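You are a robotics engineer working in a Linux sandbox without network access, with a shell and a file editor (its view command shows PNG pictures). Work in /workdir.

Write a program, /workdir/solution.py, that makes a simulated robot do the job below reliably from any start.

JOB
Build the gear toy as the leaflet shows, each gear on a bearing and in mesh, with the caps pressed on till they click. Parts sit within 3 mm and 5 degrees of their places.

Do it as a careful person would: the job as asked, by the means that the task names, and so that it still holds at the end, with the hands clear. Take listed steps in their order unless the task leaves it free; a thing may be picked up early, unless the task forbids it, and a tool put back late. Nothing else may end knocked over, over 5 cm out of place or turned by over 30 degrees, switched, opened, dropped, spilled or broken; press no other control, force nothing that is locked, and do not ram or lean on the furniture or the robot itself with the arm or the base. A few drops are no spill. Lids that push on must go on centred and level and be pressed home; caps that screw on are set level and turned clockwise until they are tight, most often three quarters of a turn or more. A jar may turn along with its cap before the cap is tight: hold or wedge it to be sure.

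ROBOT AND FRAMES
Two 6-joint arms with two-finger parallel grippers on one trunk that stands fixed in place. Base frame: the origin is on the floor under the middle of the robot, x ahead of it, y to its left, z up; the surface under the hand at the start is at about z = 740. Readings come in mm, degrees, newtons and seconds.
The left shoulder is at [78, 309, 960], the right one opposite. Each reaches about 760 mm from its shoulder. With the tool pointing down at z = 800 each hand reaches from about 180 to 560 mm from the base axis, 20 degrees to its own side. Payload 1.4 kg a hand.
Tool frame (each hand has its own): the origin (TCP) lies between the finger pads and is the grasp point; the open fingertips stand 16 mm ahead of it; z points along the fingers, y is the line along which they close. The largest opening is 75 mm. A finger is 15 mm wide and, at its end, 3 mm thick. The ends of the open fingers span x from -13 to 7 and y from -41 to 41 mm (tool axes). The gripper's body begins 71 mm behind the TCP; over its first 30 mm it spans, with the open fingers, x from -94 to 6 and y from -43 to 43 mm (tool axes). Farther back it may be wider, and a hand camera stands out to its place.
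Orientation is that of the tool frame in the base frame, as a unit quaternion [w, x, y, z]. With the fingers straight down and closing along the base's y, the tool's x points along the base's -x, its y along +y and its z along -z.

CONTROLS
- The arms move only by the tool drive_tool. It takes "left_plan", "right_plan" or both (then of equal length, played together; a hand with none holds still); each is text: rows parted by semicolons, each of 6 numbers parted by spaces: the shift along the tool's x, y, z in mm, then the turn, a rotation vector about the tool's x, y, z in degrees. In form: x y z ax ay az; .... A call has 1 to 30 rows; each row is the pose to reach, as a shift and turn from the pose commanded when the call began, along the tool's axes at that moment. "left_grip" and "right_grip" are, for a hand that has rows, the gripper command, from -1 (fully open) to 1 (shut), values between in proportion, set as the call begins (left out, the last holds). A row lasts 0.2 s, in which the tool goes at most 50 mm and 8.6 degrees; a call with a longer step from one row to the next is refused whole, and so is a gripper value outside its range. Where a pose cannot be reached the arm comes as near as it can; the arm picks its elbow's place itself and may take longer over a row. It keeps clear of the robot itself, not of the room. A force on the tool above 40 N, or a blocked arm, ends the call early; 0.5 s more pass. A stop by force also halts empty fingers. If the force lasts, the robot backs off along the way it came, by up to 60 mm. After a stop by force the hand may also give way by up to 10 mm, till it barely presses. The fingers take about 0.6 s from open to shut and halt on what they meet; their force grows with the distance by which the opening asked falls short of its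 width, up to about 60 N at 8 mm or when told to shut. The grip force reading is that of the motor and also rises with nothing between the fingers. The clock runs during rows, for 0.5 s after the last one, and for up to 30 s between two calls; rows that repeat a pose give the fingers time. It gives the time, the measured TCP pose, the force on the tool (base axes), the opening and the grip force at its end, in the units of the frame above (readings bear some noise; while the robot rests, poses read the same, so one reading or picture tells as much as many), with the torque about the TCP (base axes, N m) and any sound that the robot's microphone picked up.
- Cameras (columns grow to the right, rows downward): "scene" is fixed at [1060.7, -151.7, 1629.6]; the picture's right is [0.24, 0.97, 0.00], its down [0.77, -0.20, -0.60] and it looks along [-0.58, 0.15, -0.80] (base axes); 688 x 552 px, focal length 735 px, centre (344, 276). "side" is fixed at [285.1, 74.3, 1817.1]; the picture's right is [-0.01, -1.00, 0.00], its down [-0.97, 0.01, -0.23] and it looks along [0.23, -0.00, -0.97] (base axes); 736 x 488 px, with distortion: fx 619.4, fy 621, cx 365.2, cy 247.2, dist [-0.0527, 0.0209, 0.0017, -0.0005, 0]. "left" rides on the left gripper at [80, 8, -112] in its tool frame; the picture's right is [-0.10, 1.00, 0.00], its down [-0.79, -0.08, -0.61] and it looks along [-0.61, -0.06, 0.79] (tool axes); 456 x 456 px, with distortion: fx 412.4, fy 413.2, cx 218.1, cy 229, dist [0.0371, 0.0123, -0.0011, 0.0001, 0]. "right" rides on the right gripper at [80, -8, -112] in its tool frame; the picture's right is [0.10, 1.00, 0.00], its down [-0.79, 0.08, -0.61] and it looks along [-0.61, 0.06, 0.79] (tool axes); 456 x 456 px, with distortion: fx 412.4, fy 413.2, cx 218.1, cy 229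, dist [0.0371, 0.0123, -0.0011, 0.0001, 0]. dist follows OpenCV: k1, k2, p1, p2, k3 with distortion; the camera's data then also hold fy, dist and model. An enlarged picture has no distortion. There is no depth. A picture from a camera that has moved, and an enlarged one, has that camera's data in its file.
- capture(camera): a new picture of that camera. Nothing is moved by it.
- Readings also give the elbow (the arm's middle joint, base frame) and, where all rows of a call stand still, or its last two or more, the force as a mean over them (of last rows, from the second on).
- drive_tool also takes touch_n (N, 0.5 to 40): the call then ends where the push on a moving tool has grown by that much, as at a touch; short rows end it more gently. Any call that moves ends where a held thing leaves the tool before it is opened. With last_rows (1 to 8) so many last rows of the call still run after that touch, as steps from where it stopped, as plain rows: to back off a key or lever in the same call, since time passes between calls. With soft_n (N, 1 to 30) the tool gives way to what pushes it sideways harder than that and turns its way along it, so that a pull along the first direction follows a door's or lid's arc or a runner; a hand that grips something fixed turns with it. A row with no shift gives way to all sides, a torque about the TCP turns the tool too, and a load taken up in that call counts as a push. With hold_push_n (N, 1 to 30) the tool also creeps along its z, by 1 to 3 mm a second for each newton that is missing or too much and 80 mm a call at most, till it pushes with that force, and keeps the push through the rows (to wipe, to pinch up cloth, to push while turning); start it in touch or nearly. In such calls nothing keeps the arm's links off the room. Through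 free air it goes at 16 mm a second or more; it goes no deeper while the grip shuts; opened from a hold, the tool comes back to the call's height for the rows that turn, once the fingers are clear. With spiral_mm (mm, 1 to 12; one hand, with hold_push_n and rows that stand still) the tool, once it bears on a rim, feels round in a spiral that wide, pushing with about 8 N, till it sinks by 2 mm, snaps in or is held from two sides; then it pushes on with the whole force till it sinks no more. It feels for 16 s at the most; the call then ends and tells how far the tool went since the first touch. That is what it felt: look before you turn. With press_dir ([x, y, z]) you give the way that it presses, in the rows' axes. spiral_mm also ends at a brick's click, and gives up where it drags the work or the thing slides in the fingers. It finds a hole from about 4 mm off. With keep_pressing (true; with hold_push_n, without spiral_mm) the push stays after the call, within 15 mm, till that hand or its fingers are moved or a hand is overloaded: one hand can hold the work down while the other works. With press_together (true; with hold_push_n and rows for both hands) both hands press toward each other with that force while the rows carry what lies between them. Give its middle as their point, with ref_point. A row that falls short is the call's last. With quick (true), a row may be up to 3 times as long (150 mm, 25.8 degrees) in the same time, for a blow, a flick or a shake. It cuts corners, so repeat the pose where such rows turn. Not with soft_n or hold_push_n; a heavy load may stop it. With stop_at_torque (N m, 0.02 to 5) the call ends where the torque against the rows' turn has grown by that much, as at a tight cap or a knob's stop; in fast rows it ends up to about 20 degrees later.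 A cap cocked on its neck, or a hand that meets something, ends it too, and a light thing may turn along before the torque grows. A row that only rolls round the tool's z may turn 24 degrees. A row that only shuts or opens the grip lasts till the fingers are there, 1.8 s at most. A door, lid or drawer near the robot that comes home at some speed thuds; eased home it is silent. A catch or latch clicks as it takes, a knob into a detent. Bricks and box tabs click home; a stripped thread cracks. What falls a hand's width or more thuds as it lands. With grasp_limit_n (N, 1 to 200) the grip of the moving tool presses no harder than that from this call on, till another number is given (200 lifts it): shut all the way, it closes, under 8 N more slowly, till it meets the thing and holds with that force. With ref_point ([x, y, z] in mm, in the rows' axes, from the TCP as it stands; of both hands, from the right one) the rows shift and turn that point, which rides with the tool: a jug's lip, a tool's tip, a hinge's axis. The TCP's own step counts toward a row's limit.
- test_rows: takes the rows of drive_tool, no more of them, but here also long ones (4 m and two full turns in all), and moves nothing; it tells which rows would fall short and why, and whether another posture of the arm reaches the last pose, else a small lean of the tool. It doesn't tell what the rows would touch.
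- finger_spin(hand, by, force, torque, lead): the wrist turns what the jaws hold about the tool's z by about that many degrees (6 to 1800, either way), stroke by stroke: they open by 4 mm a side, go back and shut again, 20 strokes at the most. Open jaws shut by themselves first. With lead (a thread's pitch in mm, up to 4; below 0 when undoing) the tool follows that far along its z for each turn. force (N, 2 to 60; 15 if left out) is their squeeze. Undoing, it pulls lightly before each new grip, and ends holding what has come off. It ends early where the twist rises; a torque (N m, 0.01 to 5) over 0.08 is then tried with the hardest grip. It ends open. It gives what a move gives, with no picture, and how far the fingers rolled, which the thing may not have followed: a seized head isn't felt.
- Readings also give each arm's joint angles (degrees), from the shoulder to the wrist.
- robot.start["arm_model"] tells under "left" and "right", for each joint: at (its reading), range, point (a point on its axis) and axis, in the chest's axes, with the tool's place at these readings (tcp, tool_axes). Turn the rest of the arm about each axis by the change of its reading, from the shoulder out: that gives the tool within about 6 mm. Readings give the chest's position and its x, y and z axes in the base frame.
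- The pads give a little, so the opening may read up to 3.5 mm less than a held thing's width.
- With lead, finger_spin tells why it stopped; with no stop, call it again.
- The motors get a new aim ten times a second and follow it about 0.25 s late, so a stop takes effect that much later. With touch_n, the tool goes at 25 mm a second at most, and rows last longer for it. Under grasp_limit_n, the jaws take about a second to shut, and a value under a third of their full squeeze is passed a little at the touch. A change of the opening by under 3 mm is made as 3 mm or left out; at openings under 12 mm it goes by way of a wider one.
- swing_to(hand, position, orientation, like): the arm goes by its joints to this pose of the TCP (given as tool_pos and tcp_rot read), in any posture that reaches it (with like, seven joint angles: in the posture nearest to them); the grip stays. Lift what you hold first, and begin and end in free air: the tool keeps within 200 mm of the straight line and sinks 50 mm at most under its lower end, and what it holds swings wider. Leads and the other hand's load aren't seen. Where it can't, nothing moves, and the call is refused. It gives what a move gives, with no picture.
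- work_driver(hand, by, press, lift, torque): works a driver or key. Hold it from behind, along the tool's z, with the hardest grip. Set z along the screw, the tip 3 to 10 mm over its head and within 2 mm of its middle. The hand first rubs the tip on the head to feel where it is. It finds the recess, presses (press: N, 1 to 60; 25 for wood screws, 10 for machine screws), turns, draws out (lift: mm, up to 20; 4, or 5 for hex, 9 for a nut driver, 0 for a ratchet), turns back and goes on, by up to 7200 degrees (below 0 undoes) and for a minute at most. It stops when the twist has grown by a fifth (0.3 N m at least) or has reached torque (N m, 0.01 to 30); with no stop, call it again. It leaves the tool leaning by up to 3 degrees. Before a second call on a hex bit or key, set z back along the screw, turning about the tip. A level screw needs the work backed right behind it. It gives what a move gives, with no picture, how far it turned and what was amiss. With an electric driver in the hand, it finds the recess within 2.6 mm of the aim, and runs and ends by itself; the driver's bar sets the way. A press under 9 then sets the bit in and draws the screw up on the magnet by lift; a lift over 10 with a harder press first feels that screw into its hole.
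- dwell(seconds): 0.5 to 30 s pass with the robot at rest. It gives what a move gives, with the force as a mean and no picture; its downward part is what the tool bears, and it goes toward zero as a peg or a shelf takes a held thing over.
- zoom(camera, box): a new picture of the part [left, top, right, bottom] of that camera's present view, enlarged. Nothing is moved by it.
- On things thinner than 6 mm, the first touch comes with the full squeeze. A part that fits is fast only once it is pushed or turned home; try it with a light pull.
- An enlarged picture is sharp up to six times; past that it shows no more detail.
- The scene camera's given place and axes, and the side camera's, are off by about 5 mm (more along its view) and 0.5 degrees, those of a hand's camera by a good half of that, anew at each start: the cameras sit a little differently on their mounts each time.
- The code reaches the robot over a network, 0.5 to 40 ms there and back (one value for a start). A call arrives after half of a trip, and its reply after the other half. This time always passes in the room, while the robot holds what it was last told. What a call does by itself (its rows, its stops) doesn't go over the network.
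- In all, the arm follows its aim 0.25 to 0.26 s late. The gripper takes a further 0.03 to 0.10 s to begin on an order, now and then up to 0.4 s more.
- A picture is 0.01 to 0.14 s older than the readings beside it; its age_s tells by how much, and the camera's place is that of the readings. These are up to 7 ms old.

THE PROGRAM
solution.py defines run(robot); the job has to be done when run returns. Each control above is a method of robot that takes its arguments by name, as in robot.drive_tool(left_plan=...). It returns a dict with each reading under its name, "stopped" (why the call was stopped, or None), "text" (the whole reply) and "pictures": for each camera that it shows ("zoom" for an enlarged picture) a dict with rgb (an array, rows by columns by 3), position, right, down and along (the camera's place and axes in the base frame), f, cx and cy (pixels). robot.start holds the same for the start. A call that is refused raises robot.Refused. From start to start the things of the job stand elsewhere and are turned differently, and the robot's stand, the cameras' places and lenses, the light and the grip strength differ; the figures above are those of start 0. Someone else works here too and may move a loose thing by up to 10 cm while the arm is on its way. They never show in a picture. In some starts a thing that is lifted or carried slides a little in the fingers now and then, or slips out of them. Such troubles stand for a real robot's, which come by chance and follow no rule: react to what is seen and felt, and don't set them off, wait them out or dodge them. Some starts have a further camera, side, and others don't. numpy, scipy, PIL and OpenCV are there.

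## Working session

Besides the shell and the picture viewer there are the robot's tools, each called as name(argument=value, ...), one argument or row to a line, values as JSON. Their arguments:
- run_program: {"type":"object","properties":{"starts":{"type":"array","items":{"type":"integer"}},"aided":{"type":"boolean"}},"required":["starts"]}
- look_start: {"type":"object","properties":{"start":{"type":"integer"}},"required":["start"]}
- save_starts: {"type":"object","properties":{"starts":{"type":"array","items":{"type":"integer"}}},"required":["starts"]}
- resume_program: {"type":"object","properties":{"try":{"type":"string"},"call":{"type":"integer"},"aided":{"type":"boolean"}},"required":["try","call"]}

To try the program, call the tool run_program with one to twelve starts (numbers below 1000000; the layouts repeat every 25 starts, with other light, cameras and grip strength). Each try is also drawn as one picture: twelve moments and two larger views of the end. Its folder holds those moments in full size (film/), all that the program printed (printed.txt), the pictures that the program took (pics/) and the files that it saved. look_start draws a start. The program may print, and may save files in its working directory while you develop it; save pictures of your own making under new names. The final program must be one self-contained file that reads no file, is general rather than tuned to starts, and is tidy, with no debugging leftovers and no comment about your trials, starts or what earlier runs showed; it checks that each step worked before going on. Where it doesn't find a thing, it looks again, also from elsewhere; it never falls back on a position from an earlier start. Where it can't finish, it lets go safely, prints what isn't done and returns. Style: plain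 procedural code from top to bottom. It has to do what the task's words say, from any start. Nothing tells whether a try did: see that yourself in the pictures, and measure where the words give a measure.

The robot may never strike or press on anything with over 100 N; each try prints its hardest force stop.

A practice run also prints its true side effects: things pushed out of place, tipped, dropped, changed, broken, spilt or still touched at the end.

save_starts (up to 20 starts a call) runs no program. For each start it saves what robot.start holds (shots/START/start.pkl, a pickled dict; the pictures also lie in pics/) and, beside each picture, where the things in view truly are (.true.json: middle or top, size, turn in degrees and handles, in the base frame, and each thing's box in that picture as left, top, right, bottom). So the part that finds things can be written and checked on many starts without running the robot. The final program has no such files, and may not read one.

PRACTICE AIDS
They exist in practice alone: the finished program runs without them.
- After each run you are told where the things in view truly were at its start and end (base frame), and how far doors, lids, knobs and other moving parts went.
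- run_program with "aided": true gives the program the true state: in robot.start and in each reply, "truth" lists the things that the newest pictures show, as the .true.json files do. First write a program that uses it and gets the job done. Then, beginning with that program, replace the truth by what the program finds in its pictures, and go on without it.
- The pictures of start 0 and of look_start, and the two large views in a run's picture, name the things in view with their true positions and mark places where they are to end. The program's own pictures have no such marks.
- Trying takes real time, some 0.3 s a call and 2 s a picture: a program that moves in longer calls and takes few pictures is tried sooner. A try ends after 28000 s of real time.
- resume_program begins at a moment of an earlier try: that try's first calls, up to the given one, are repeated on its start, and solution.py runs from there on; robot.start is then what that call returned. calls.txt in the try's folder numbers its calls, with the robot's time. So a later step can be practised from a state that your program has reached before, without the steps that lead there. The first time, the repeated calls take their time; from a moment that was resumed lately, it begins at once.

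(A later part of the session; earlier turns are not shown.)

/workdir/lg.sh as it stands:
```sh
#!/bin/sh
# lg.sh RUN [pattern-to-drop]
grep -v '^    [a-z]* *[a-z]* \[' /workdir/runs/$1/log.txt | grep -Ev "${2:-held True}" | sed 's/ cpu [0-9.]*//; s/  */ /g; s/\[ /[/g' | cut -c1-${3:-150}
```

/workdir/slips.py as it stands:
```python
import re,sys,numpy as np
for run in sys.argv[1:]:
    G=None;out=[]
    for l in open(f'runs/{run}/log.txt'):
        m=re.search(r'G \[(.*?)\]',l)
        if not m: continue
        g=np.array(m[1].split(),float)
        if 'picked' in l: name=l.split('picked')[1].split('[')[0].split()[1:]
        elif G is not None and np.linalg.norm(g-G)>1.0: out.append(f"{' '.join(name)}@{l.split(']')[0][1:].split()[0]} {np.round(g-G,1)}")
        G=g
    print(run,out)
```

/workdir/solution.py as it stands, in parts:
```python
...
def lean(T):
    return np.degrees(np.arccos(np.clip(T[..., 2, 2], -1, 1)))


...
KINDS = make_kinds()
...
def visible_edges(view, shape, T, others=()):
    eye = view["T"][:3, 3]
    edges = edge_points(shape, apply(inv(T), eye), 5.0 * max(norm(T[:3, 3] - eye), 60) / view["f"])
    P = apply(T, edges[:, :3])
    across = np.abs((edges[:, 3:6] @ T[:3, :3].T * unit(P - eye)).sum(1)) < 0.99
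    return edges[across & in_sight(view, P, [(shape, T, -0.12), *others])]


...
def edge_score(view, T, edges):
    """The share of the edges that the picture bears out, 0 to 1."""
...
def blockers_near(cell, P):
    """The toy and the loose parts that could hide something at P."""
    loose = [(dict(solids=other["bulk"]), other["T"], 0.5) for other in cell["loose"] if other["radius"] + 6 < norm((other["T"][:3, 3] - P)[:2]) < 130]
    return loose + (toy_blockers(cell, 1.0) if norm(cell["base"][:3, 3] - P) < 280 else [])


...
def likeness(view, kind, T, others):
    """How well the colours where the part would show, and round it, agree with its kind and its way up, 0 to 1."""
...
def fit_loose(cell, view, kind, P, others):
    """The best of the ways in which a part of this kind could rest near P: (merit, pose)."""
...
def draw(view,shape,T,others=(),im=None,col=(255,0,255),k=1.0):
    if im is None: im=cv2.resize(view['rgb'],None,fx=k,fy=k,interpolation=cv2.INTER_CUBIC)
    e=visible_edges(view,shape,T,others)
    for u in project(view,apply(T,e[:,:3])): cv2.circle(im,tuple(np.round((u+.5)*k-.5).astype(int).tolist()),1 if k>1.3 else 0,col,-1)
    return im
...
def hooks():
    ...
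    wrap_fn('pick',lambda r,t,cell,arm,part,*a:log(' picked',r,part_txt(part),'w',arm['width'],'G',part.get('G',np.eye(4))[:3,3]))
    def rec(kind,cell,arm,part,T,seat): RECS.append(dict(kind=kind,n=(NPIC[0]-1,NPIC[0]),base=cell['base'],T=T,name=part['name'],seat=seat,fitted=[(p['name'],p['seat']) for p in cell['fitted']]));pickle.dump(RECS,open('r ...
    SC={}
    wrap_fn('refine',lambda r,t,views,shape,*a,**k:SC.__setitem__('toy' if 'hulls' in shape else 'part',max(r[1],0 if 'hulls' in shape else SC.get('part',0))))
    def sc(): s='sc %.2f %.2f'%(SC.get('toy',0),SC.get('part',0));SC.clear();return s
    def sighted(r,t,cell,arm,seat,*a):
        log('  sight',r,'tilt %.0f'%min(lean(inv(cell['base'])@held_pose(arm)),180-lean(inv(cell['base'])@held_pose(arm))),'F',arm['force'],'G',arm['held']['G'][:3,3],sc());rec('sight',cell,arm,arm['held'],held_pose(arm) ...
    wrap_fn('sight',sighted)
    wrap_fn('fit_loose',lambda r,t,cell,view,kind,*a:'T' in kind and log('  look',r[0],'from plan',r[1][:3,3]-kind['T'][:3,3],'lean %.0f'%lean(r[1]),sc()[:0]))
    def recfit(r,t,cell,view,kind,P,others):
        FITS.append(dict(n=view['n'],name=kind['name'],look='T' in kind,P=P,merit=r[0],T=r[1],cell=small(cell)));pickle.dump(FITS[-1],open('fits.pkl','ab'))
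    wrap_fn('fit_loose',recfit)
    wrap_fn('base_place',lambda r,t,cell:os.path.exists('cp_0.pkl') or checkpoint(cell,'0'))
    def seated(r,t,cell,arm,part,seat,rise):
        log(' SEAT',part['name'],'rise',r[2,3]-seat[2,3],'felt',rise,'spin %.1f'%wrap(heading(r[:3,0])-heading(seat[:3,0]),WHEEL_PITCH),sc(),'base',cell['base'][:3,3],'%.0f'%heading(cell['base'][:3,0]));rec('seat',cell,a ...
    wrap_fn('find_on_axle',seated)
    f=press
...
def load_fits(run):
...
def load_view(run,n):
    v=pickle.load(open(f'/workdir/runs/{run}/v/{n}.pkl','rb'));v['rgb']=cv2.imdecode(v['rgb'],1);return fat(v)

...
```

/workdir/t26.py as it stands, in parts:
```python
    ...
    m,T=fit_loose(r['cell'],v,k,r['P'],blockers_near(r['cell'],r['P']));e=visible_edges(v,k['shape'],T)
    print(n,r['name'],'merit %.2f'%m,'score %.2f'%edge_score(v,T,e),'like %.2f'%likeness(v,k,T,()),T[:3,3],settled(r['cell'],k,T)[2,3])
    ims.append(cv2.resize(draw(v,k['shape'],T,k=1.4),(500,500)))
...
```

run_program(
  starts=[0,4,8,3,6,7,10,11,12],
)

```text
start 0: the program ran to its end; ended at 327 s after 310 calls; force stops 0; side effects: none; picture: runs/035_start0/film.png
truly, at the start (base frame, mm): gear toy base middle [560.0, -14.0, 798.0], turned 91.0 degrees; skate bearing middle [550.0, -160.0, 760.0], turned -90.0 degrees; double gear middle [569.0, 154.0, 762.0], turned 170.0 degrees; axle spacer middle [638.0, 36.0, 754.0], turned -97.0 degrees; skate bearing middle [538.0, -205.0, 760.0], turned -90.0 degrees; double gear middle [417.0, 180.0, 762.0], turned -9.0 degrees; axle spacer middle [679.0, -16.0, 760.0], turned -139.0 degrees; skate bearing middle [550.0, -250.0, 760.0], turned -90.0 degrees; double gear middle [540.0, 240.0, 762.0], turned -16.0 degrees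; axle spacer middle [499.0, -339.0, 765.0], turned -53.0 degrees; skate bearing middle [538.0, -295.0, 760.0], turned -90.0 degrees; double gear middle [673.0, 305.0, 762.0], turned -134.0 degrees; axle spacer middle [682.0, -301.0, 771.0], turned 97.0 degrees; skate bearing middle [550.0, -340.0, 760.0], turned -90.0 degrees; crank gear middle [414.0, 289.0, 768.0], turned -106.0 degrees; axle cap middle [418.0, -144.0, 756.0], turned 6.0 degrees
truly, at the end (base frame, mm): gear toy base middle [458.0, -9.0, 798.0], turned 90.0 degrees; skate bearing middle [550.0, -160.0, 760.0], turned -90.0 degrees; double gear middle [569.0, 154.0, 762.0], turned 170.0 degrees; axle spacer middle [447.0, -45.0, 772.0], turned 133.0 degrees; skate bearing middle [538.0, -205.0, 760.0], turned -90.0 degrees; double gear middle [417.0, 180.0, 762.0], turned -9.0 degrees; axle spacer middle [400.0, -29.0, 760.0], turned -41.0 degrees; skate bearing middle [550.0, -250.0, 760.0], turned -90.0 degrees; double gear middle [540.0, 240.0, 762.0], turned -16.0 degrees; axle spacer middle [499.0, -339.0, 765.0], turned -53.0 degrees; skate bearing middle [538.0, -295.0, 760.0], turned -90.0 degrees; double gear middle [673.0, 305.0, 762.0], turned -134.0 degrees; axle spacer middle [682.0, -301.0, 771.0], turned 97.0 degrees; skate bearing middle [550.0, -340.0, 760.0], turned -90.0 degrees; crank gear middle [414.0, 289.0, 768.0], turned -106.0 degrees; axle cap middle [418.0, -144.0, 756.0], turned 6.0 degrees
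15 Not done: yellow spacer on axle 3, green spacer on axle 4, blue spacer on axle 5, bearing on axle 1, bearing on axle 2, bearing on axle 3, bearing on axle 4, bearing on axle 5, red gear on axle 1, ora

start 4: the program ran to its end; ended at 1074 s after 1019 calls; force stops 0; side effects: none; picture: runs/035_start4/film.png
truly, at the start (base frame, mm): gear toy base middle [540.0, -50.0, 798.0], turned -90.0 degrees; skate bearing middle [550.0, -210.0, 760.0], turned -90.0 degrees; double gear middle [665.0, -20.0, 762.0], turned 2.0 degrees; axle spacer middle [665.0, -148.0, 754.0], turned -30.0 degrees; skate bearing middle [538.0, -255.0, 760.0], turned -90.0 degrees; double gear middle [349.0, 109.0, 753.0], turned 168.0 degrees; axle spacer middle [701.0, -240.0, 748.0], turned -90.0 degrees; skate bearing middle [550.0, -300.0, 760.0], turned -90.0 degrees; double gear middle [555.0, 257.0, 762.0], turned 77.0 degrees; axle spacer middle [680.0, -311.0, 765.0], turned -15.0 degrees; skate bearing middle [538.0, -345.0, 760.0], turned -90.0 degrees; double gear middle [694.0, 305.0, 761.0], turned -13.0 degrees; axle spacer middle [594.0, -329.0, 771.0], turned 8.0 degrees; skate bearing middle [550.0, -390.0, 760.0], turned -90.0 degrees; crank gear middle [402.0, 227.0, 768.0], turned 6.0 degrees; axle cap middle [336.0, -243.0, 747.0], turned 69.0 degrees
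truly, at the end (base frame, mm): gear toy base middle [471.0, -8.0, 798.0], turned -98.0 degrees; skate bearing middle [471.0, 64.0, 771.0], turned -67.0 degrees; double gear middle [471.0, 63.0, 782.0], turned 82.0 degrees; axle spacer middle [486.0, 26.0, 772.0], turned 49.0 degrees; skate bearing middle [486.0, 26.0, 781.0], turned -64.0 degrees; double gear middle [486.0, 26.0, 792.0], turned 150.0 degrees; axle spacer middle [461.0, -7.0, 778.0], turned 159.0 degrees; skate bearing middle [461.0, -7.0, 792.0], turned -38.0 degrees; double gear middle [461.0, -7.0, 803.0], turned 98.0 degrees; axle spacer middle [477.0, -45.0, 783.0], turned 51.0 degrees; skate bearing middle [477.0, -44.0, 803.0], turned -60.0 degrees; double gear middle [477.0, -44.0, 814.0], turned -86.0 degrees; axle spacer middle [452.0, -77.0, 789.0], turned 19.0 degrees; skate bearing middle [452.0, -77.0, 814.0], turned -50.0 degrees; crank gear middle [452.0, -77.0, 831.0], turned -40.0 degrees; axle cap middle [486.0, 26.0, 813.0], turned 76.0 degrees
6 The gear toy is built.

start 8: the program ran to its end; ended at 662 s after 674 calls; force stops 0; side effects: none; picture: runs/035_start8/film.png
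truly, at the start (base frame, mm): gear toy base middle [596.0, -8.0, 798.0], turned 113.0 degrees; skate bearing middle [550.0, -160.0, 760.0], turned -90.0 degrees; double gear middle [644.0, 190.0, 762.0], turned -117.0 degrees; axle spacer middle [670.0, -189.0, 754.0], turned -95.0 degrees; skate bearing middle [538.0, -205.0, 760.0], turned -90.0 degrees; double gear middle [446.0, 159.0, 762.0], turned 4.0 degrees; axle spacer middle [614.0, -198.0, 760.0], turned -65.0 degrees; skate bearing middle [550.0, -250.0, 760.0], turned -90.0 degrees; double gear middle [540.0, 240.0, 762.0], turned -16.0 degrees; axle spacer middle [674.0, -271.0, 765.0], turned -130.0 degrees; skate bearing middle [538.0, -295.0, 760.0], turned -90.0 degrees; double gear middle [677.0, 336.0, 762.0], turned 134.0 degrees; axle spacer middle [624.0, -378.0, 762.0], turned -171.0 degrees; skate bearing middle [550.0, -340.0, 760.0], turned -90.0 degrees; crank gear middle [432.0, 378.0, 766.0], turned 102.0 degrees; axle cap middle [308.0, -184.0, 747.0], turned -156.0 degrees
truly, at the end (base frame, mm): gear toy base middle [476.0, -8.0, 798.0], turned 98.0 degrees; skate bearing middle [321.0, 1.0, 743.0], turned 177.0 degrees; double gear middle [644.0, 190.0, 762.0], turned -117.0 degrees; axle spacer middle [471.0, -44.0, 772.0], turned -78.0 degrees; skate bearing middle [538.0, -205.0, 760.0], turned -90.0 degrees; double gear middle [446.0, 159.0, 762.0], turned 4.0 degrees; axle spacer middle [486.0, -6.0, 778.0], turned -33.0 degrees; skate bearing middle [550.0, -250.0, 760.0], turned -90.0 degrees; double gear middle [540.0, 240.0, 762.0], turned -16.0 degrees; axle spacer middle [461.0, 26.0, 783.0], turned -57.0 degrees; skate bearing middle [538.0, -295.0, 760.0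], turned -90.0 degrees; double gear middle [677.0, 336.0, 762.0], turned 134.0 degrees; axle spacer middle [476.0, 64.0, 789.0], turned -119.0 degrees; skate bearing middle [550.0, -340.0, 760.0], turned -90.0 degrees; crank gear middle [432.0, 379.0, 766.0], turned 102.0 degrees; axle cap middle [308.0, -184.0, 747.0], turned -156.0 degrees
4 Not done: bearing on axle 1, bearing on axle 2, bearing on axle 3, bearing on axle 4, bearing on axle 5, red gear on axle 1, orange gear on axle 2, yellow gear on axle 3, green gear on axle 4, blue ge

start 3: the program ran to its end; ended at 733 s after 776 calls; force stops 0; side effects: none; picture: runs/035_start3/film.png
truly, at the start (base frame, mm): gear toy base middle [540.0, 50.0, 798.0], turned -90.0 degrees; skate bearing middle [550.0, -110.0, 760.0], turned -90.0 degrees; double gear middle [615.0, 230.0, 762.0], turned -90.0 degrees; axle spacer middle [613.0, 129.0, 754.0], turned -115.0 degrees; skate bearing middle [538.0, -155.0, 760.0], turned -90.0 degrees; double gear middle [333.0, 233.0, 753.0], turned -54.0 degrees; axle spacer middle [624.0, -129.0, 760.0], turned -156.0 degrees; skate bearing middle [550.0, -200.0, 760.0], turned -90.0 degrees; double gear middle [520.0, 303.0, 762.0], turned -51.0 degrees; axle spacer middle [493.0, -223.0, 765.0], turned -25.0 degrees; skate bearing middle [538.0, -245.0, 760.0], turned -90.0 degrees; double gear middle [641.0, 349.0, 762.0], turned -46.0 degrees; axle spacer middle [592.0, -234.0, 771.0], turned -49.0 degrees; skate bearing middle [550.0, -290.0, 760.0], turned -90.0 degrees; crank gear middle [398.0, 349.0, 768.0], turned 10.0 degrees; axle cap middle [340.0, -131.0, 747.0], turned 152.0 degrees
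truly, at the end (base frame, mm): gear toy base middle [466.0, 8.0, 798.0], turned -84.0 degrees; skate bearing middle [448.0, 78.0, 771.0], turned -48.0 degrees; double gear middle [448.0, 77.0, 782.0], turned -100.0 degrees; axle spacer middle [472.0, 45.0, 772.0], turned -154.0 degrees; skate bearing middle [472.0, 44.0, 781.0], turned -100.0 degrees; double gear middle [472.0, 44.0, 792.0], turned -106.0 degrees; axle spacer middle [456.0, 7.0, 778.0], turned -128.0 degrees; skate bearing middle [456.0, 7.0, 792.0], turned -99.0 degrees; double gear middle [456.0, 7.0, 803.0], turned -141.0 degrees; axle spacer middle [480.0, -26.0, 783.0], turned 3.0 degrees; skate bearing middle [480.0, -26.0, 803.0], turned -98.0 degrees; double gear middle [480.0, -26.0, 814.0], turned -69.0 degrees; axle spacer middle [464.0, -63.0, 789.0], turned -28.0 degrees; skate bearing middle [464.0, -64.0, 814.0], turned -54.0 degrees; crank gear middle [464.0, -64.0, 831.0], turned -45.0 degrees; axle cap middle [472.0, 44.0, 813.0], turned -178.0 degrees
0 The gear toy is built.

start 6: the program ran to its end; ended at 949 s after 951 calls; force stops 0; side effects: none; picture: runs/035_start6/film.png
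truly, at the start (base frame, mm): gear toy base middle [540.0, 0.0, 798.0], turned -90.0 degrees; skate bearing middle [550.0, -160.0, 760.0], turned -90.0 degrees; double gear middle [657.0, 169.0, 762.0], turned 97.0 degrees; axle spacer middle [638.0, 23.0, 754.0], turned 152.0 degrees; skate bearing middle [538.0, -205.0, 760.0], turned -90.0 degrees; double gear middle [451.0, 192.0, 762.0], turned 122.0 degrees; axle spacer middle [669.0, -92.0, 760.0], turned 171.0 degrees; skate bearing middle [550.0, -250.0, 760.0], turned -90.0 degrees; double gear middle [631.0, 250.0, 762.0], turned -96.0 degrees; axle spacer middle [510.0, -346.0, 765.0], turned 163.0 degrees; skate bearing middle [538.0, -295.0, 760.0], turned -90.0 degrees; double gear middle [535.0, 352.0, 762.0], turned 88.0 degrees; axle spacer middle [590.0, -326.0, 771.0], turned 135.0 degrees; skate bearing middle [550.0, -340.0, 760.0], turned -90.0 degrees; crank gear middle [451.0, 367.0, 768.0], turned -111.0 degrees; axle cap middle [431.0, -172.0, 756.0], turned 32.0 degrees
truly, at the end (base frame, mm): gear toy base middle [499.0, 6.0, 798.0], turned -70.0 degrees; skate bearing middle [465.0, 69.0, 770.0], turned -97.0 degrees; double gear middle [465.0, 69.0, 781.0], turned 79.0 degrees; axle spacer middle [496.0, 43.0, 772.0], turned 115.0 degrees; skate bearing middle [496.0, 43.0, 781.0], turned -89.0 degrees; double gear middle [496.0, 43.0, 792.0], turned 112.0 degrees; axle spacer middle [489.0, 3.0, 778.0], turned -103.0 degrees; skate bearing middle [489.0, 2.0, 792.0], turned -63.0 degrees; double gear middle [490.0, 3.0, 803.0], turned -122.0 degrees; axle spacer middle [521.0, -24.0, 783.0], turned -129.0 degrees; skate bearing middle [521.0, -24.0, 803.0], turned -107.0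 degrees; double gear middle [521.0, -24.0, 814.0], turned 22.0 degrees; axle spacer middle [514.0, -64.0, 789.0], turned 165.0 degrees; skate bearing middle [514.0, -64.0, 814.0], turned -52.0 degrees; crank gear middle [514.0, -64.0, 831.0], turned 49.0 degrees; axle cap middle [465.0, 69.0, 802.0], turned 54.0 degrees
1 The gear toy is built.

start 7: the program ran to its end; ended at 1003 s after 1013 calls; force stops 0; side effects: none; picture: runs/035_start7/film.png
truly, at the start (base frame, mm): gear toy base middle [540.0, 50.0, 798.0], turned -90.0 degrees; skate bearing middle [550.0, -110.0, 760.0], turned -90.0 degrees; double gear middle [647.0, 70.0, 762.0], turned -46.0 degrees; axle spacer middle [678.0, -1.0, 754.0], turned 144.0 degrees; skate bearing middle [538.0, -155.0, 760.0], turned -90.0 degrees; double gear middle [478.0, 242.0, 762.0], turned -152.0 degrees; axle spacer middle [503.0, -82.0, 760.0], turned -1.0 degrees; skate bearing middle [550.0, -200.0, 760.0], turned -90.0 degrees; double gear middle [502.0, 341.0, 762.0], turned 175.0 degrees; axle spacer middle [669.0, -308.0, 765.0], turned 167.0 degrees; skate bearing middle [538.0, -245.0, 760.0], turned -90.0 degrees; double gear middle [584.0, 412.0, 762.0], turned 162.0 degrees; axle spacer middle [495.0, -330.0, 762.0], turned -88.0 degrees; skate bearing middle [550.0, -290.0, 760.0], turned -90.0 degrees; crank gear middle [410.0, 409.0, 768.0], turned 1.0 degrees; axle cap middle [421.0, -150.0, 756.0], turned -90.0 degrees
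truly, at the end (base frame, mm): gear toy base middle [493.0, 66.0, 798.0], turned -78.0 degrees; skate bearing middle [468.0, 133.0, 770.0], turned -33.0 degrees; double gear middle [469.0, 134.0, 781.0], turned -61.0 degrees; axle spacer middle [496.0, 103.0, 772.0], turned -70.0 degrees; skate bearing middle [496.0, 103.0, 781.0], turned 21.0 degrees; double gear middle [496.0, 103.0, 792.0], turned -164.0 degrees; axle spacer middle [483.0, 64.0, 778.0], turned 10.0 degrees; skate bearing middle [483.0, 64.0, 792.0], turned -33.0 degrees; double gear middle [484.0, 64.0, 803.0], turned 90.0 degrees; axle spacer middle [511.0, 34.0, 783.0], turned -67.0 degrees; skate bearing middle [511.0, 34.0, 803.0], turned -69.0 degrees; double gear middle [511.0, 34.0, 814.0], turned 127.0 degrees; axle spacer middle [498.0, -5.0, 789.0], turned -45.0 degrees; skate bearing middle [498.0, -5.0, 814.0], turned -56.0 degrees; crank gear middle [498.0, -5.0, 831.0], turned -26.0 degrees; axle cap middle [468.0, 134.0, 802.0], turned -55.0 degrees
1 The gear toy is built.

start 10: the program ran to its end; ended at 877 s after 867 calls; force stops 0; side effects: none; picture: runs/035_start10/film.png
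truly, at the start (base frame, mm): gear toy base middle [540.0, 0.0, 798.0], turned -90.0 degrees; skate bearing middle [550.0, -160.0, 760.0], turned -90.0 degrees; double gear middle [659.0, 209.0, 762.0], turned -75.0 degrees; axle spacer middle [620.0, -48.0, 754.0], turned 149.0 degrees; skate bearing middle [538.0, -205.0, 760.0], turned -90.0 degrees; double gear middle [459.0, 160.0, 762.0], turned 175.0 degrees; axle spacer middle [668.0, -64.0, 760.0], turned 151.0 degrees; skate bearing middle [550.0, -250.0, 760.0], turned -90.0 degrees; double gear middle [540.0, 240.0, 762.0], turned -16.0 degrees; axle spacer middle [652.0, -369.0, 765.0], turned -46.0 degrees; skate bearing middle [538.0, -295.0, 760.0], turned -90.0 degrees; double gear middle [623.0, 353.0, 762.0], turned 156.0 degrees; axle spacer middle [591.0, -244.0, 771.0], turned 52.0 degrees; skate bearing middle [550.0, -340.0, 760.0], turned -90.0 degrees; crank gear middle [395.0, 345.0, 768.0], turned 122.0 degrees; axle cap middle [424.0, -150.0, 756.0], turned 159.0 degrees
truly, at the end (base frame, mm): gear toy base middle [474.0, 9.0, 798.0], turned -80.0 degrees; skate bearing middle [452.0, 78.0, 770.0], turned -90.0 degrees; double gear middle [452.0, 77.0, 781.0], turned -112.0 degrees; axle spacer middle [478.0, 46.0, 772.0], turned 151.0 degrees; skate bearing middle [478.0, 46.0, 781.0], turned -59.0 degrees; double gear middle [478.0, 46.0, 792.0], turned 147.0 degrees; axle spacer middle [463.0, 7.0, 778.0], turned -157.0 degrees; skate bearing middle [464.0, 8.0, 792.0], turned -60.0 degrees; double gear middle [464.0, 7.0, 803.0], turned -56.0 degrees; axle spacer middle [490.0, -24.0, 783.0], turned 25.0 degrees; skate bearing middle [490.0, -24.0, 803.0], turned -67.0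 degrees; double gear middle [490.0, -24.0, 814.0], turned 108.0 degrees; axle spacer middle [475.0, -62.0, 789.0], turned 92.0 degrees; skate bearing middle [476.0, -63.0, 814.0], turned -50.0 degrees; crank gear middle [475.0, -63.0, 831.0], turned 44.0 degrees; axle cap middle [452.0, 78.0, 802.0], turned 177.0 degrees
0 The gear toy is built.

start 11: the program ran to its end; ended at 855 s after 920 calls; force stops 0; side effects: none; picture: runs/035_start11/film.png
truly, at the start (base frame, mm): gear toy base middle [540.0, -50.0, 798.0], turned -90.0 degrees; skate bearing middle [550.0, -210.0, 760.0], turned -90.0 degrees; double gear middle [664.0, 28.0, 762.0], turned 84.0 degrees; axle spacer middle [689.0, -194.0, 754.0], turned -151.0 degrees; skate bearing middle [538.0, -255.0, 760.0], turned -90.0 degrees; double gear middle [360.0, 168.0, 757.0], turned -55.0 degrees; axle spacer middle [647.0, -76.0, 760.0], turned -57.0 degrees; skate bearing middle [550.0, -300.0, 760.0], turned -90.0 degrees; double gear middle [540.0, 190.0, 762.0], turned -16.0 degrees; axle spacer middle [605.0, -413.0, 765.0], turned 5.0 degrees; skate bearing middle [538.0, -345.0, 760.0], turned -90.0 degrees; double gear middle [660.0, 315.0, 762.0], turned -41.0 degrees; axle spacer middle [627.0, -316.0, 771.0], turned 7.0 degrees; skate bearing middle [550.0, -390.0, 760.0], turned -90.0 degrees; crank gear middle [461.0, 334.0, 765.0], turned -152.0 degrees; axle cap middle [404.0, -251.0, 756.0], turned -121.0 degrees
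truly, at the end (base frame, mm): gear toy base middle [485.0, -14.0, 798.0], turned -96.0 degrees; skate bearing middle [483.0, 57.0, 770.0], turned -96.0 degrees; double gear middle [483.0, 57.0, 781.0], turned 35.0 degrees; axle spacer middle [499.0, 20.0, 772.0], turned -131.0 degrees; skate bearing middle [499.0, 20.0, 781.0], turned -51.0 degrees; double gear middle [499.0, 20.0, 792.0], turned -39.0 degrees; axle spacer middle [475.0, -13.0, 778.0], turned 35.0 degrees; skate bearing middle [475.0, -13.0, 792.0], turned -44.0 degrees; double gear middle [475.0, -13.0, 803.0], turned 7.0 degrees; axle spacer middle [492.0, -51.0, 783.0], turned 43.0 degrees; skate bearing middle [492.0, -51.0, 803.0], turned -44.0 degrees; double gear middle [492.0, -51.0, 814.0], turned -76.0 degrees; axle spacer middle [468.0, -84.0, 789.0], turned 32.0 degrees; skate bearing middle [468.0, -84.0, 814.0], turned -52.0 degrees; crank gear middle [468.0, -84.0, 831.0], turned 138.0 degrees; axle cap middle [499.0, 20.0, 813.0], turned -90.0 degrees
1 The gear toy is built.

start 12: the program ran to its end; ended at 848 s after 885 calls; force stops 0; side effects: none; picture: runs/035_start12/film.png
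truly, at the start (base frame, mm): gear toy base middle [540.0, 50.0, 798.0], turned -90.0 degrees; skate bearing middle [550.0, -110.0, 760.0], turned -90.0 degrees; double gear middle [659.0, 111.0, 762.0], turned 30.0 degrees; axle spacer middle [671.0, -29.0, 754.0], turned -173.0 degrees; skate bearing middle [538.0, -155.0, 760.0], turned -90.0 degrees; double gear middle [426.0, 232.0, 762.0], turned 109.0 degrees; axle spacer middle [667.0, -138.0, 760.0], turned -28.0 degrees; skate bearing middle [550.0, -200.0, 760.0], turned -90.0 degrees; double gear middle [634.0, 318.0, 762.0], turned 6.0 degrees; axle spacer middle [592.0, -249.0, 765.0], turned -111.0 degrees; skate bearing middle [538.0, -245.0, 760.0], turned -90.0 degrees; double gear middle [527.0, 390.0, 762.0], turned -115.0 degrees; axle spacer middle [510.0, -278.0, 771.0], turned 83.0 degrees; skate bearing middle [550.0, -290.0, 760.0], turned -90.0 degrees; crank gear middle [398.0, 317.0, 768.0], turned 90.0 degrees; axle cap middle [411.0, -145.0, 756.0], turned -41.0 degrees
truly, at the end (base frame, mm): gear toy base middle [465.0, 5.0, 798.0], turned -85.0 degrees; skate bearing middle [448.0, 75.0, 771.0], turned -62.0 degrees; double gear middle [448.0, 74.0, 782.0], turned -21.0 degrees; axle spacer middle [471.0, 41.0, 772.0], turned -93.0 degrees; skate bearing middle [471.0, 41.0, 781.0], turned -70.0 degrees; double gear middle [472.0, 41.0, 792.0], turned 84.0 degrees; axle spacer middle [454.0, 4.0, 778.0], turned 29.0 degrees; skate bearing middle [454.0, 4.0, 792.0], turned -70.0 degrees; double gear middle [454.0, 4.0, 803.0], turned -66.0 degrees; axle spacer middle [478.0, -29.0, 783.0], turned -62.0 degrees; skate bearing middle [478.0, -29.0, 803.0], turned -73.0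 degrees; double gear middle [478.0, -30.0, 814.0], turned -140.0 degrees; axle spacer middle [461.0, -67.0, 789.0], turned 175.0 degrees; skate bearing middle [461.0, -67.0, 814.0], turned -63.0 degrees; crank gear middle [461.0, -67.0, 831.0], turned -14.0 degrees; axle cap middle [448.0, 75.0, 802.0], turned -20.0 degrees
0 The gear toy is built.
```

```bash
cd /workdir && ./lg.sh 035_start0 | sed -n '/PLAN yellow/,$p' | grep -v -E 'SURVEY|PRINT|CHECK|BASE' | cut -c1-140 | head -30; echo; ./lg.sh 035_start8 | grep -E 'TROUBLE|EXC|PLAN|STOP|SLID' | cut -c1-140 | tail -32
```

```text
[180 200s p68] PLAN yellow spacer [671. -8.9 760.2] lean 1 m 0.98 left [664.9 -4.2 769.8] yaw -38 pitch 50 goal (0, 180)
[186 216s p69] look 0.62 from plan [5.6 -3.9 -1.6] lean 1 
[192 223s p70] picked True yellow spacer [676.6 -12.8 760.3] lean 1 m 0.98 w 14.6 G [1.3 0.2 7.5]
[194 231s p70] STOPPED stopped in row 28 (left hand): the held thing left the tool; the commanded pose is now the measured one
[194 231s p70] TEXT ['heard: thud']
[194 231s p70] TROUBLE the left arm did not get where it was sent (stopped in row 28 (left hand): the held thing left the tool; the commande
[199 239s p71] TOY [451.2 -4.2 749.1] 90.6 sc 0.17 0.65
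[202 241s p73] identify [390.5 -21.9 758.1] ['yellow spacer'] -> yellow spacer [395.8 -24.2 760.1] lean 0 m 0.95
[206 248s p75] identify [391.3 -25.1 758.1] ['yellow spacer'] -> yellow spacer [396.5 -23.4 760.2] lean 1 m 0.98
[207 248s p76] identify [394. -44. 758.1] ['cap', 'bearing'] -> cap [392.3 -41.8 758.2] lean 89 m 0.33
[207 248s p76] TROUBLE the yellow spacer is out of reach at advance
[212 253s p77] TOY [452.4 -3.9 749.1] 90.55 sc 0.30 0.98
[215 255s p79] identify [392.8 -22.6 758.1] ['yellow spacer'] -> yellow spacer [395.8 -22.7 760.2] lean 1 m 0.98
[216 255s p80] identify [392. -43. 758.1] ['cap', 'bearing'] -> cap [392.2 -43.4 758.8] lean 84 m 0.44
[216 255s p80] TROUBLE the yellow spacer is out of reach at advance
[221 259s p81] TOY [452. -3.5 749.1] 90.69 sc 0.26 0.98
[224 261s p83] identify [393.1 -23.2 758.1] ['yellow spacer'] -> yellow spacer [396.4 -22.8 760.2] lean 1 m 0.98
[225 261s p84] identify [393. -43. 758.1] ['cap', 'bearing'] -> cap [392.8 -43.6 758.7] lean 84 m 0.45
[225 261s p84] TROUBLE the yellow spacer is out of reach at advance
[230 266s p85] TOY [451.8 -3.5 749.1] 90.48 sc 0.29 0.98
[233 268s p87] identify [390.5 -24. 758.1] ['yellow spacer'] -> yellow spacer [395.8 -22.8 760.2] lean 1 m 0.98
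[233 268s p87] TROUBLE the yellow spacer is out of reach at advance
[238 272s p88] TOY [452.2 -3.2 749.1] 90.61 sc 0.32 0.98
[241 274s p90] identify [393.1 -23.6 758.1] ['yellow spacer'] -> yellow spacer [396.5 -23.4 760.2] lean 1 m 0.98
[241 274s p90] TROUBLE the yellow spacer is out of reach at advance
[246 278s p91] TOY [452.4 -3.8 749.1] 90.57 sc 0.27 0.98
[249 280s p93] identify [392.9 -23.3 758.1] ['yellow spacer'] -> yellow spacer [395.8 -22.9 760.2] lean 1 m 0.98
[249 280s p93] TROUBLE the yellow spacer is out of reach at advance
[254 284s p94] TOY [451.2 -2.8 749.1] 90.6 sc 0.22 0.98
[257 286s p96] identify [390.7 -23.4 758.1] ['yellow spacer'] -> yellow spacer [395.9 -22.4 760.2] lean 1 m 0.98

[122 137s p54] TROUBLE the right arm did not get where it was sent (19 mm short) at draw_base > slide_base > move
[134 157s p56] TROUBLE the left arm did not get where it was sent (26 mm short) at draw_base > slide_base > move
[157 190s p58] STOPPED stopped in row 2 (right hand): the held thing left the tool; the commanded pose is now the measured one
[164 198s p59] SLID [-94.6 12.4 0. ]
[183 219s p61] SLID [-50. -19.7 0. ]
[183 219s p61] PLAN orange spacer [670.1 -195.3 753.8] lean 0 m 0.99 right [664.4 -196. 767.4] yaw 7 pitch 35 goal seat
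[223 258s p73] PLAN yellow spacer [614.8 -204. 759.4] lean 1 m 0.98 right [610.6 -204.6 770.8] yaw 7 pitch 25 goal seat
[283 304s p93] PLAN green spacer [667.4 -280.8 764.9] lean 1 m 0.97 right [661.8 -280.7 781.6] yaw 0 pitch 35 goal seat
[349 352s p117] TROUBLE the green spacer does not go onto its axle at advance > thread > start_on_axle
[361 367s p119] PLAN green spacer [316.8 4. 756.1] lean 2 m 0.57 right [314.7 1.6 773. ] yaw 53 pitch 20 goal seat
[400 398s p129] PLAN blue spacer [620.4 -386. 761.4] lean 1 m 0.92 right [616.5 -385.3 783.9] yaw -7 pitch 25 goal seat
[454 456s p143] PLAN bearing [544.8 -171.9 759.9] lean 1 m 0.87 right [543.3 -173.9 773.2] yaw 53 pitch 15 goal (0, 180)
[458 462s p144] PLAN bearing [548.8 -159.8 751.8] lean 0 m 0.91 right [547.2 -161.8 767.5] yaw 53 pitch 15 goal (0, 180)
[479 485s p147] PLAN bearing [319.2 -0.5 742.9] lean 1 m 0.86 right [317.7 -2.6 758.5] yaw 53 pitch 15 goal (0, 180)
[497 500s p150] PLAN bearing [320.2 0.5 742.9] lean 1 m 0.86 right [318.7 -1.6 758.5] yaw 53 pitch 15 goal (0, 180)
[512 513s p153] PLAN bearing [320.6 0.5 742.9] lean 1 m 0.84 right [319. -1.6 758.5] yaw 53 pitch 15 goal (0, 180)
[527 527s p156] PLAN bearing [321.7 1.6 742.9] lean 1 m 0.86 right [320.2 -0.5 758.5] yaw 53 pitch 15 goal (0, 180)
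[542 540s p159] PLAN bearing [319.5 0.4 742.9] lean 1 m 0.84 right [318. -1.7 758.5] yaw 53 pitch 15 goal (0, 180)
[558 554s p162] PLAN bearing [320.5 0.2 742.9] lean 1 m 0.84 right [318.9 -1.9 758.5] yaw 53 pitch 15 goal (0, 180)
[573 568s p165] PLAN bearing [320.4 -0. 742.9] lean 1 m 0.84 right [318.9 -2.1 758.5] yaw 53 pitch 15 goal (0, 180)
[588 583s p168] PLAN bearing [319.8 -0. 742.9] lean 1 m 0.84 right [318.2 -2.2 758.5] yaw 53 pitch 15 goal (0, 180)
[604 597s p171] PLAN bearing [320.8 1.5 742.9] lean 1 m 0.84 right [319.3 -0.7 758.5] yaw 53 pitch 15 goal (0, 180)
[619 610s p174] PLAN bearing [319.7 0.1 742.9] lean 1 m 0.84 right [318.2 -2.1 758.5] yaw 53 pitch 15 goal (0, 180)
[635 624s p177] PLAN bearing [319.9 0.3 742.9] lean 1 m 0.84 right [318.4 -1.8 758.5] yaw 53 pitch 15 goal (0, 180)
[652 639s p180] PLAN bearing [320.3 -0.3 742.9] lean 1 m 0.85 right [318.8 -2.4 758.5] yaw 53 pitch 15 goal (0, 180)
[668 653s p183] TROUBLE the tries are used up at 
```

```bash
cd /workdir && for s in 4 6 7 11; do echo == $s; ./lg.sh 035_start$s | grep -E 'TROUBLE|EXC|STOP' | cut -c1-150; done; python3 slips.py 035_start3 035_start4 035_start6 035_start7 035_start8 035_start10 035_start11 035_start12
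```

```text
== 4
[192 213s p72] TROUBLE the yellow spacer is not where it was at advance > pick
[867 864s p281] TROUBLE the cap is not where it was at advance > pick
[885 885s p290] TROUBLE the cap is not where it was at advance > pick
[920 933s p302] TROUBLE the cap is not where it was at advance > pick
[934 958s p307] TROUBLE the cap is not where it was at advance > pick
[948 983s p312] TROUBLE the cap is not where it was at advance > pick
== 6
[591 604s p191] TROUBLE the orange gear is not where it was at advance > pick
== 7
[134 150s p54] STOPPED stopped in row 3 (left hand): the held thing left the tool; the commanded pose is now the measured one
[148 168s p57] TROUBLE the orange spacer is out of reach at advance
== 11
[234 230s p95] TROUBLE the yellow spacer does not go onto its axle at advance > thread > start_on_axle
035_start3 []
035_start4 ['green spacer@291 [-0.7  0.1  0.8]']
035_start6 []
035_start7 []
035_start8 []
035_start10 ['red gear@537 [ 0.6  0.  -0.9]', 'red gear@541 [-0.5  0.   0.9]']
035_start11 ['yellow spacer@173 [ 1.2 -0.3 -1.6]', 'orange gear@606 [ 0.7  0.1 -1.1]']
035_start12 ['blue spacer@299 [ 0.6 -0.1 -0.8]']
```

```bash
cd /workdir && ./lg.sh 035_start8 | sed -n '/PLAN green/,/TROUBLE/p' | cut -c1-140 | head -24 | cut -d' ' -f3-; echo;  ./lg.sh 035_start11 | sed -n '/PLAN yellow/,/TROUBLE/p' | cut -c1-140 | head -12| cut -d' ' -f3-; ./lg.sh 035_start4 | sed -n '/^\[86[0-9] /,/^\[970/p' | grep -E 'PLAN|look|identify.*cap.*m 0.[4-9]' | cut -d' ' -f3- | sed 's/identify.*->/id/' | cut -c1-100
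```

```text
p93] PLAN green spacer [667.4 -280.8 764.9] lean 1 m 0.97 right [661.8 -280.7 781.6] yaw 0 pitch 35 goal seat
p94] look 0.82 from plan [6.7 4.1 -5.1] lean 2 
p95] picked True green spacer [674.2 -276.7 765. ] lean 2 m 0.97 w 14.6 G [5.4 0.1 18.2]
p97] sight [-1.6 2.5 105.7] tilt 2 F [-2.8 -1.8 0.2] G [5.7 0.1 17.9] sc 0.83 0.88
p99] sight [1.7 2. 74.6] tilt 2 F [0.7 -0.4 1.4] G [5.4 0.1 18.4] sc 0.90 0.81
p101] sight [0.1 1.3 73.4] tilt 2 F [0. -0.2 1.1] G [5.4 0.1 18.6] sc 0.90 0.81
p103] sight [0.8 1.6 73.7] tilt 2 F [-2.4 -2.7 0. ] G [5.4 0.1 18.7] sc 0.89 0.79
p105] sight [-0.2 2.2 73.7] tilt 2 F [-0.6 0.2 1.8] G [5.4 0.1 18.7] sc 0.88 0.79
p107] sight [2. -0.7 73.9] tilt 2 F [-1.3 -0.6 1.3] G [5.4 0.1 18.7] sc 0.90 0.77
p109] sight [1.5 1.7 73.4] tilt 2 F [0. -0.1 1.2] G [5.7 0.1 17.9] sc 0.89 0.86
p111] sight [0.5 1.6 72.5] tilt 2 F [0.1 0.3 1.4] G [5.5 0.1 18.5] sc 0.89 0.82
p113] sight [1.7 0.5 73.6] tilt 2 F [0. -0.1 0.3] G [5.7 0. 18. ] sc 0.89 0.85
p115] sight [1.5 0.6 72.2] tilt 2 F [-0.5 -0.4 0.7] G [5.3 0.1 18.8] sc 0.89 0.78
p117] sight [1.5 0.5 74. ] tilt 2 F [0. -0.6 0.7] G [5.3 0.1 18.8] sc 0.89 0.78
p117] TROUBLE the green spacer does not go onto its axle at advance > thread > start_on_axle
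p119] PLAN green spacer [316.8 4. 756.1] lean 2 m 0.57 right [314.7 1.6 773. ] yaw 53 pitch 20 goal seat
p120] look 0.67 from plan [-0.1 -0.4 -0. ] lean 1 
p121] picked True green spacer [316.7 3.7 755.8] lean 1 m 0.67 w 15.0 G [3.4 0. 16.4]
p123] sight [3.2 -2.7 100.7] tilt 2 F [-3.2 -3.1 -1.3] G [3.5 0. 16.1] sc 0.87 0.88
p125] sight [0.4 -1. 70.1] tilt 2 F [3.3 2.5 1.7] G [3.6 0. 16.1] sc 0.88 0.87
p127] sight [-0.1 -0.3 63.1] tilt 2 F [2. 1.3 0.8] G [3.6 0. 16. ] sc 0.86 0.86
p127] press 63.07 -> -1.33 Fz 1 3 10 13 9 6 7 2 5 end [-0.9 -0.2 5.6]
p129] SEAT green spacer rise 0.17 felt -1.33 spin 0.1 sc 0.81 0.88 base [476.5 -8.6 747.8] 98
p129] CHECKPOINT 3 real 725

p59] PLAN yellow spacer [636.4 -80.3 761.2] lean 0 m 0.98 right [631.1 -82.5 772.4] yaw 23 pitch 35 goal seat
p60] look 0.93 from plan [2.7 2.1 -4.1] lean 0 
p61] picked True yellow spacer [639.2 -78.3 761.3] lean 0 m 0.98 w 14.7 G [0.9 -0.2 9.1]
p63] sight [1.5 -4.9 101.1] tilt 1 F [2.4 3.2 0.1] G [2.1 -0.5 7.5] sc 0.65 0.69
p65] sight [0.4 1. 64.2] tilt 0 F [-0.3 0.2 1.8] G [2.2 -0.5 7.4] sc 0.67 0.67
p67] sight [1.4 1.7 59.2] tilt 1 F [-1.3 2.4 12. ] G [1.9 -0.4 7.8] sc 0.67 0.67
p69] sight [1.2 0.7 62.2] tilt 0 F [-1.7 -3.1 1. ] G [2.2 -0.4 7.5] sc 0.70 0.66
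p71] sight [0.4 0.5 62.3] tilt 0 F [1.3 0.5 -0.3] G [2.2 -0.4 7.5] sc 0.67 0.66
p73] sight [1. 0.9 59.2] tilt 1 F [-1.9 -0.8 9.4] G [1.9 -0.4 7.8] sc 0.69 0.67
p75] sight [0.4 0.9 61.9] tilt 0 F [-0.7 0.5 -0.8] G [2.1 -0.4 7.5] sc 0.67 0.66
p77] sight [1. 0.5 59.2] tilt 1 F [-4.4 -1.2 8.8] G [2. -0.4 7.7] sc 0.71 0.68
p79] sight [-0.3 0.7 62.6] tilt 0 F [0.6 -0.5 -0.9] G [2.3 -0.5 7.3] sc 0.67 0.67
p280] PLAN cap [367.3 -286.7 747.7] lean 179 m 0.90 right [362.6 -280.6 759.9] yaw -53 pitch 50 goal
p281] look 0.01 from plan [3. 5.5 -1.6] lean 178 
p284] id cap [368.6 -284.3 747.8] lean 179 m 0.88
p289] PLAN cap [368.6 -284.3 747.8] lean 179 m 0.88 right [363.9 -290.3 759.9] yaw 53 pitch 50 goal 
p290] look 0.33 from plan [2.9 3.4 -2.4] lean 179 
p293] id cap [368.6 -285.1 747.8] lean 179 m 0.88
p298] PLAN cap [368.6 -285.1 747.8] lean 179 m 0.88 right [367. -279.5 760.8] yaw 105 pitch -35 goal
p299] look 0.85 from plan [0.8 4.6 -2.9] lean 179 
p301] id cap [324. -20.7 749.7] lean 90 m 0.83
p301] PLAN cap [324. -20.7 749.7] lean 90 m 0.83 left [322.1 -13.3 758.3] yaw -75 pitch 50 goal (0,)
p302] look 0.01 from plan [2.8 -12.4 -4.2] lean 177 
p305] id cap [326. -28. 749.7] lean 91 m 0.64
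p306] PLAN cap [326. -28. 749.7] lean 91 m 0.64 left [326. -20.4 758.3] yaw -90 pitch 50 goal (0,)
p307] look 0.01 from plan [3.3 -1.7 -3.8] lean 179 
p310] id cap [325.9 -28. 749.8] lean 91 m 0.65
p311] PLAN cap [325.9 -28. 749.8] lean 91 m 0.65 left [322.1 -21.4 758.3] yaw -60 pitch 50 goal (0,)
p312] look 0.01 from plan [6.1 -11.7 -4. ] lean 3 
p315] id cap [326.5 -27.8 749.8] lean 91 m 0.65
p316] PLAN cap [326.5 -27.8 749.8] lean 91 m 0.65 right [323.6 -22.8 759.2] yaw 120 pitch -35 goal (
p317] look 0.79 from plan [-3.6 2.5 -0.5] lean 93 
p317] PLAN cap [322.9 -25.3 749.9] lean 93 m 0.79 right [324.9 -32.7 758.3] yaw 105 pitch 50 goal (0
p318] look 0.81 from plan [2. 3.6 -0.5] lean 90 
p318] PLAN cap [324.9 -21.7 749.7] lean 90 m 0.81 right [322.1 -16.7 759.2] yaw 120 pitch -35 goal (
p319] look 0.8 from plan [-1.3 -3.2 -1.3] lean 90 
p321] id cap [322.1 6. 749.7] lean 90 m 0.47
p321] PLAN cap [322.1 6. 749.7] lean 90 m 0.47 right [320.8 6. 759.6] yaw 0 pitch 7 goal (90,)
p322] look 0.82 from plan [-1.7 -3.2 -3. ] lean 0 
p322] PLAN cap [320.3 2.7 747.7] lean 0 m 0.82 right [318.7 0.7 761.5] yaw 53 pitch 15 goal seat
p323] look 0.86 from plan [0.1 1.5 -1.2] lean 1 
```

```bash
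cd /workdir && cat > t30.py <<'E'
from solution import *
import sys
run=sys.argv[1];F=load_fits(run);ims=[]
for n in map(int,sys.argv[2:]):
    r=max((r for r in F if r['n']==n),key=lambda r:r['merit']);v=load_view(run,n);k=KINDS[r['name']];o=blockers_near(r['cell'],r['P'])
    m,T=fit_loose(r['cell'],v,k,r['P'],o);e=visible_edges(v,k['shape'],T)
    print(n,r['name'],'merit %.2f'%m,'score %.2f'%edge_score(v,T,e),'like %.2f'%likeness(v,k,T,()),T[:3,3],'lean %.0f'%lean(T))
    im=cv2.resize(draw(v,k['shape'],T),(400,400));cv2.putText(im,str(n),(4,20),0,.6,(255,0,255),2);ims.append(im)
ims+=[ims[0]*0]*(-len(ims)%4)
cv2.imwrite('m1.png',np.vstack([np.hstack(ims[i:i+4]) for i in range(0,len(ims),4)])[...,::-1])
E
python3 t30.py 035_start4 72 281 290 302 312 318 321 322
```

```text
72 yellow spacer merit 0.22 score 0.23 like 0.96 [ 711.9 -243.1  747.9] lean 3
281 cap merit 0.02 score 0.73 like 0.03 [ 370.4 -281.3  746.1] lean 178
290 cap merit 0.42 score 0.48 like 0.89 [ 373.  -282.5  745.4] lean 90
302 cap merit 0.01 score 0.34 like 0.04 [326.7 -31.8 745.8] lean 177
312 cap merit 0.01 score 0.30 like 0.03 [328.2 -31.9 745.7] lean 176
318 cap merit 0.78 score 0.78 like 1.00 [324.9 -21.6 749.4] lean 90
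321 cap merit 0.47 score 0.81 like 0.58 [319.8   7.5 747.8] lean 1
322 cap merit 0.80 score 0.80 like 1.00 [320.3   2.7 746.7] lean 0
```

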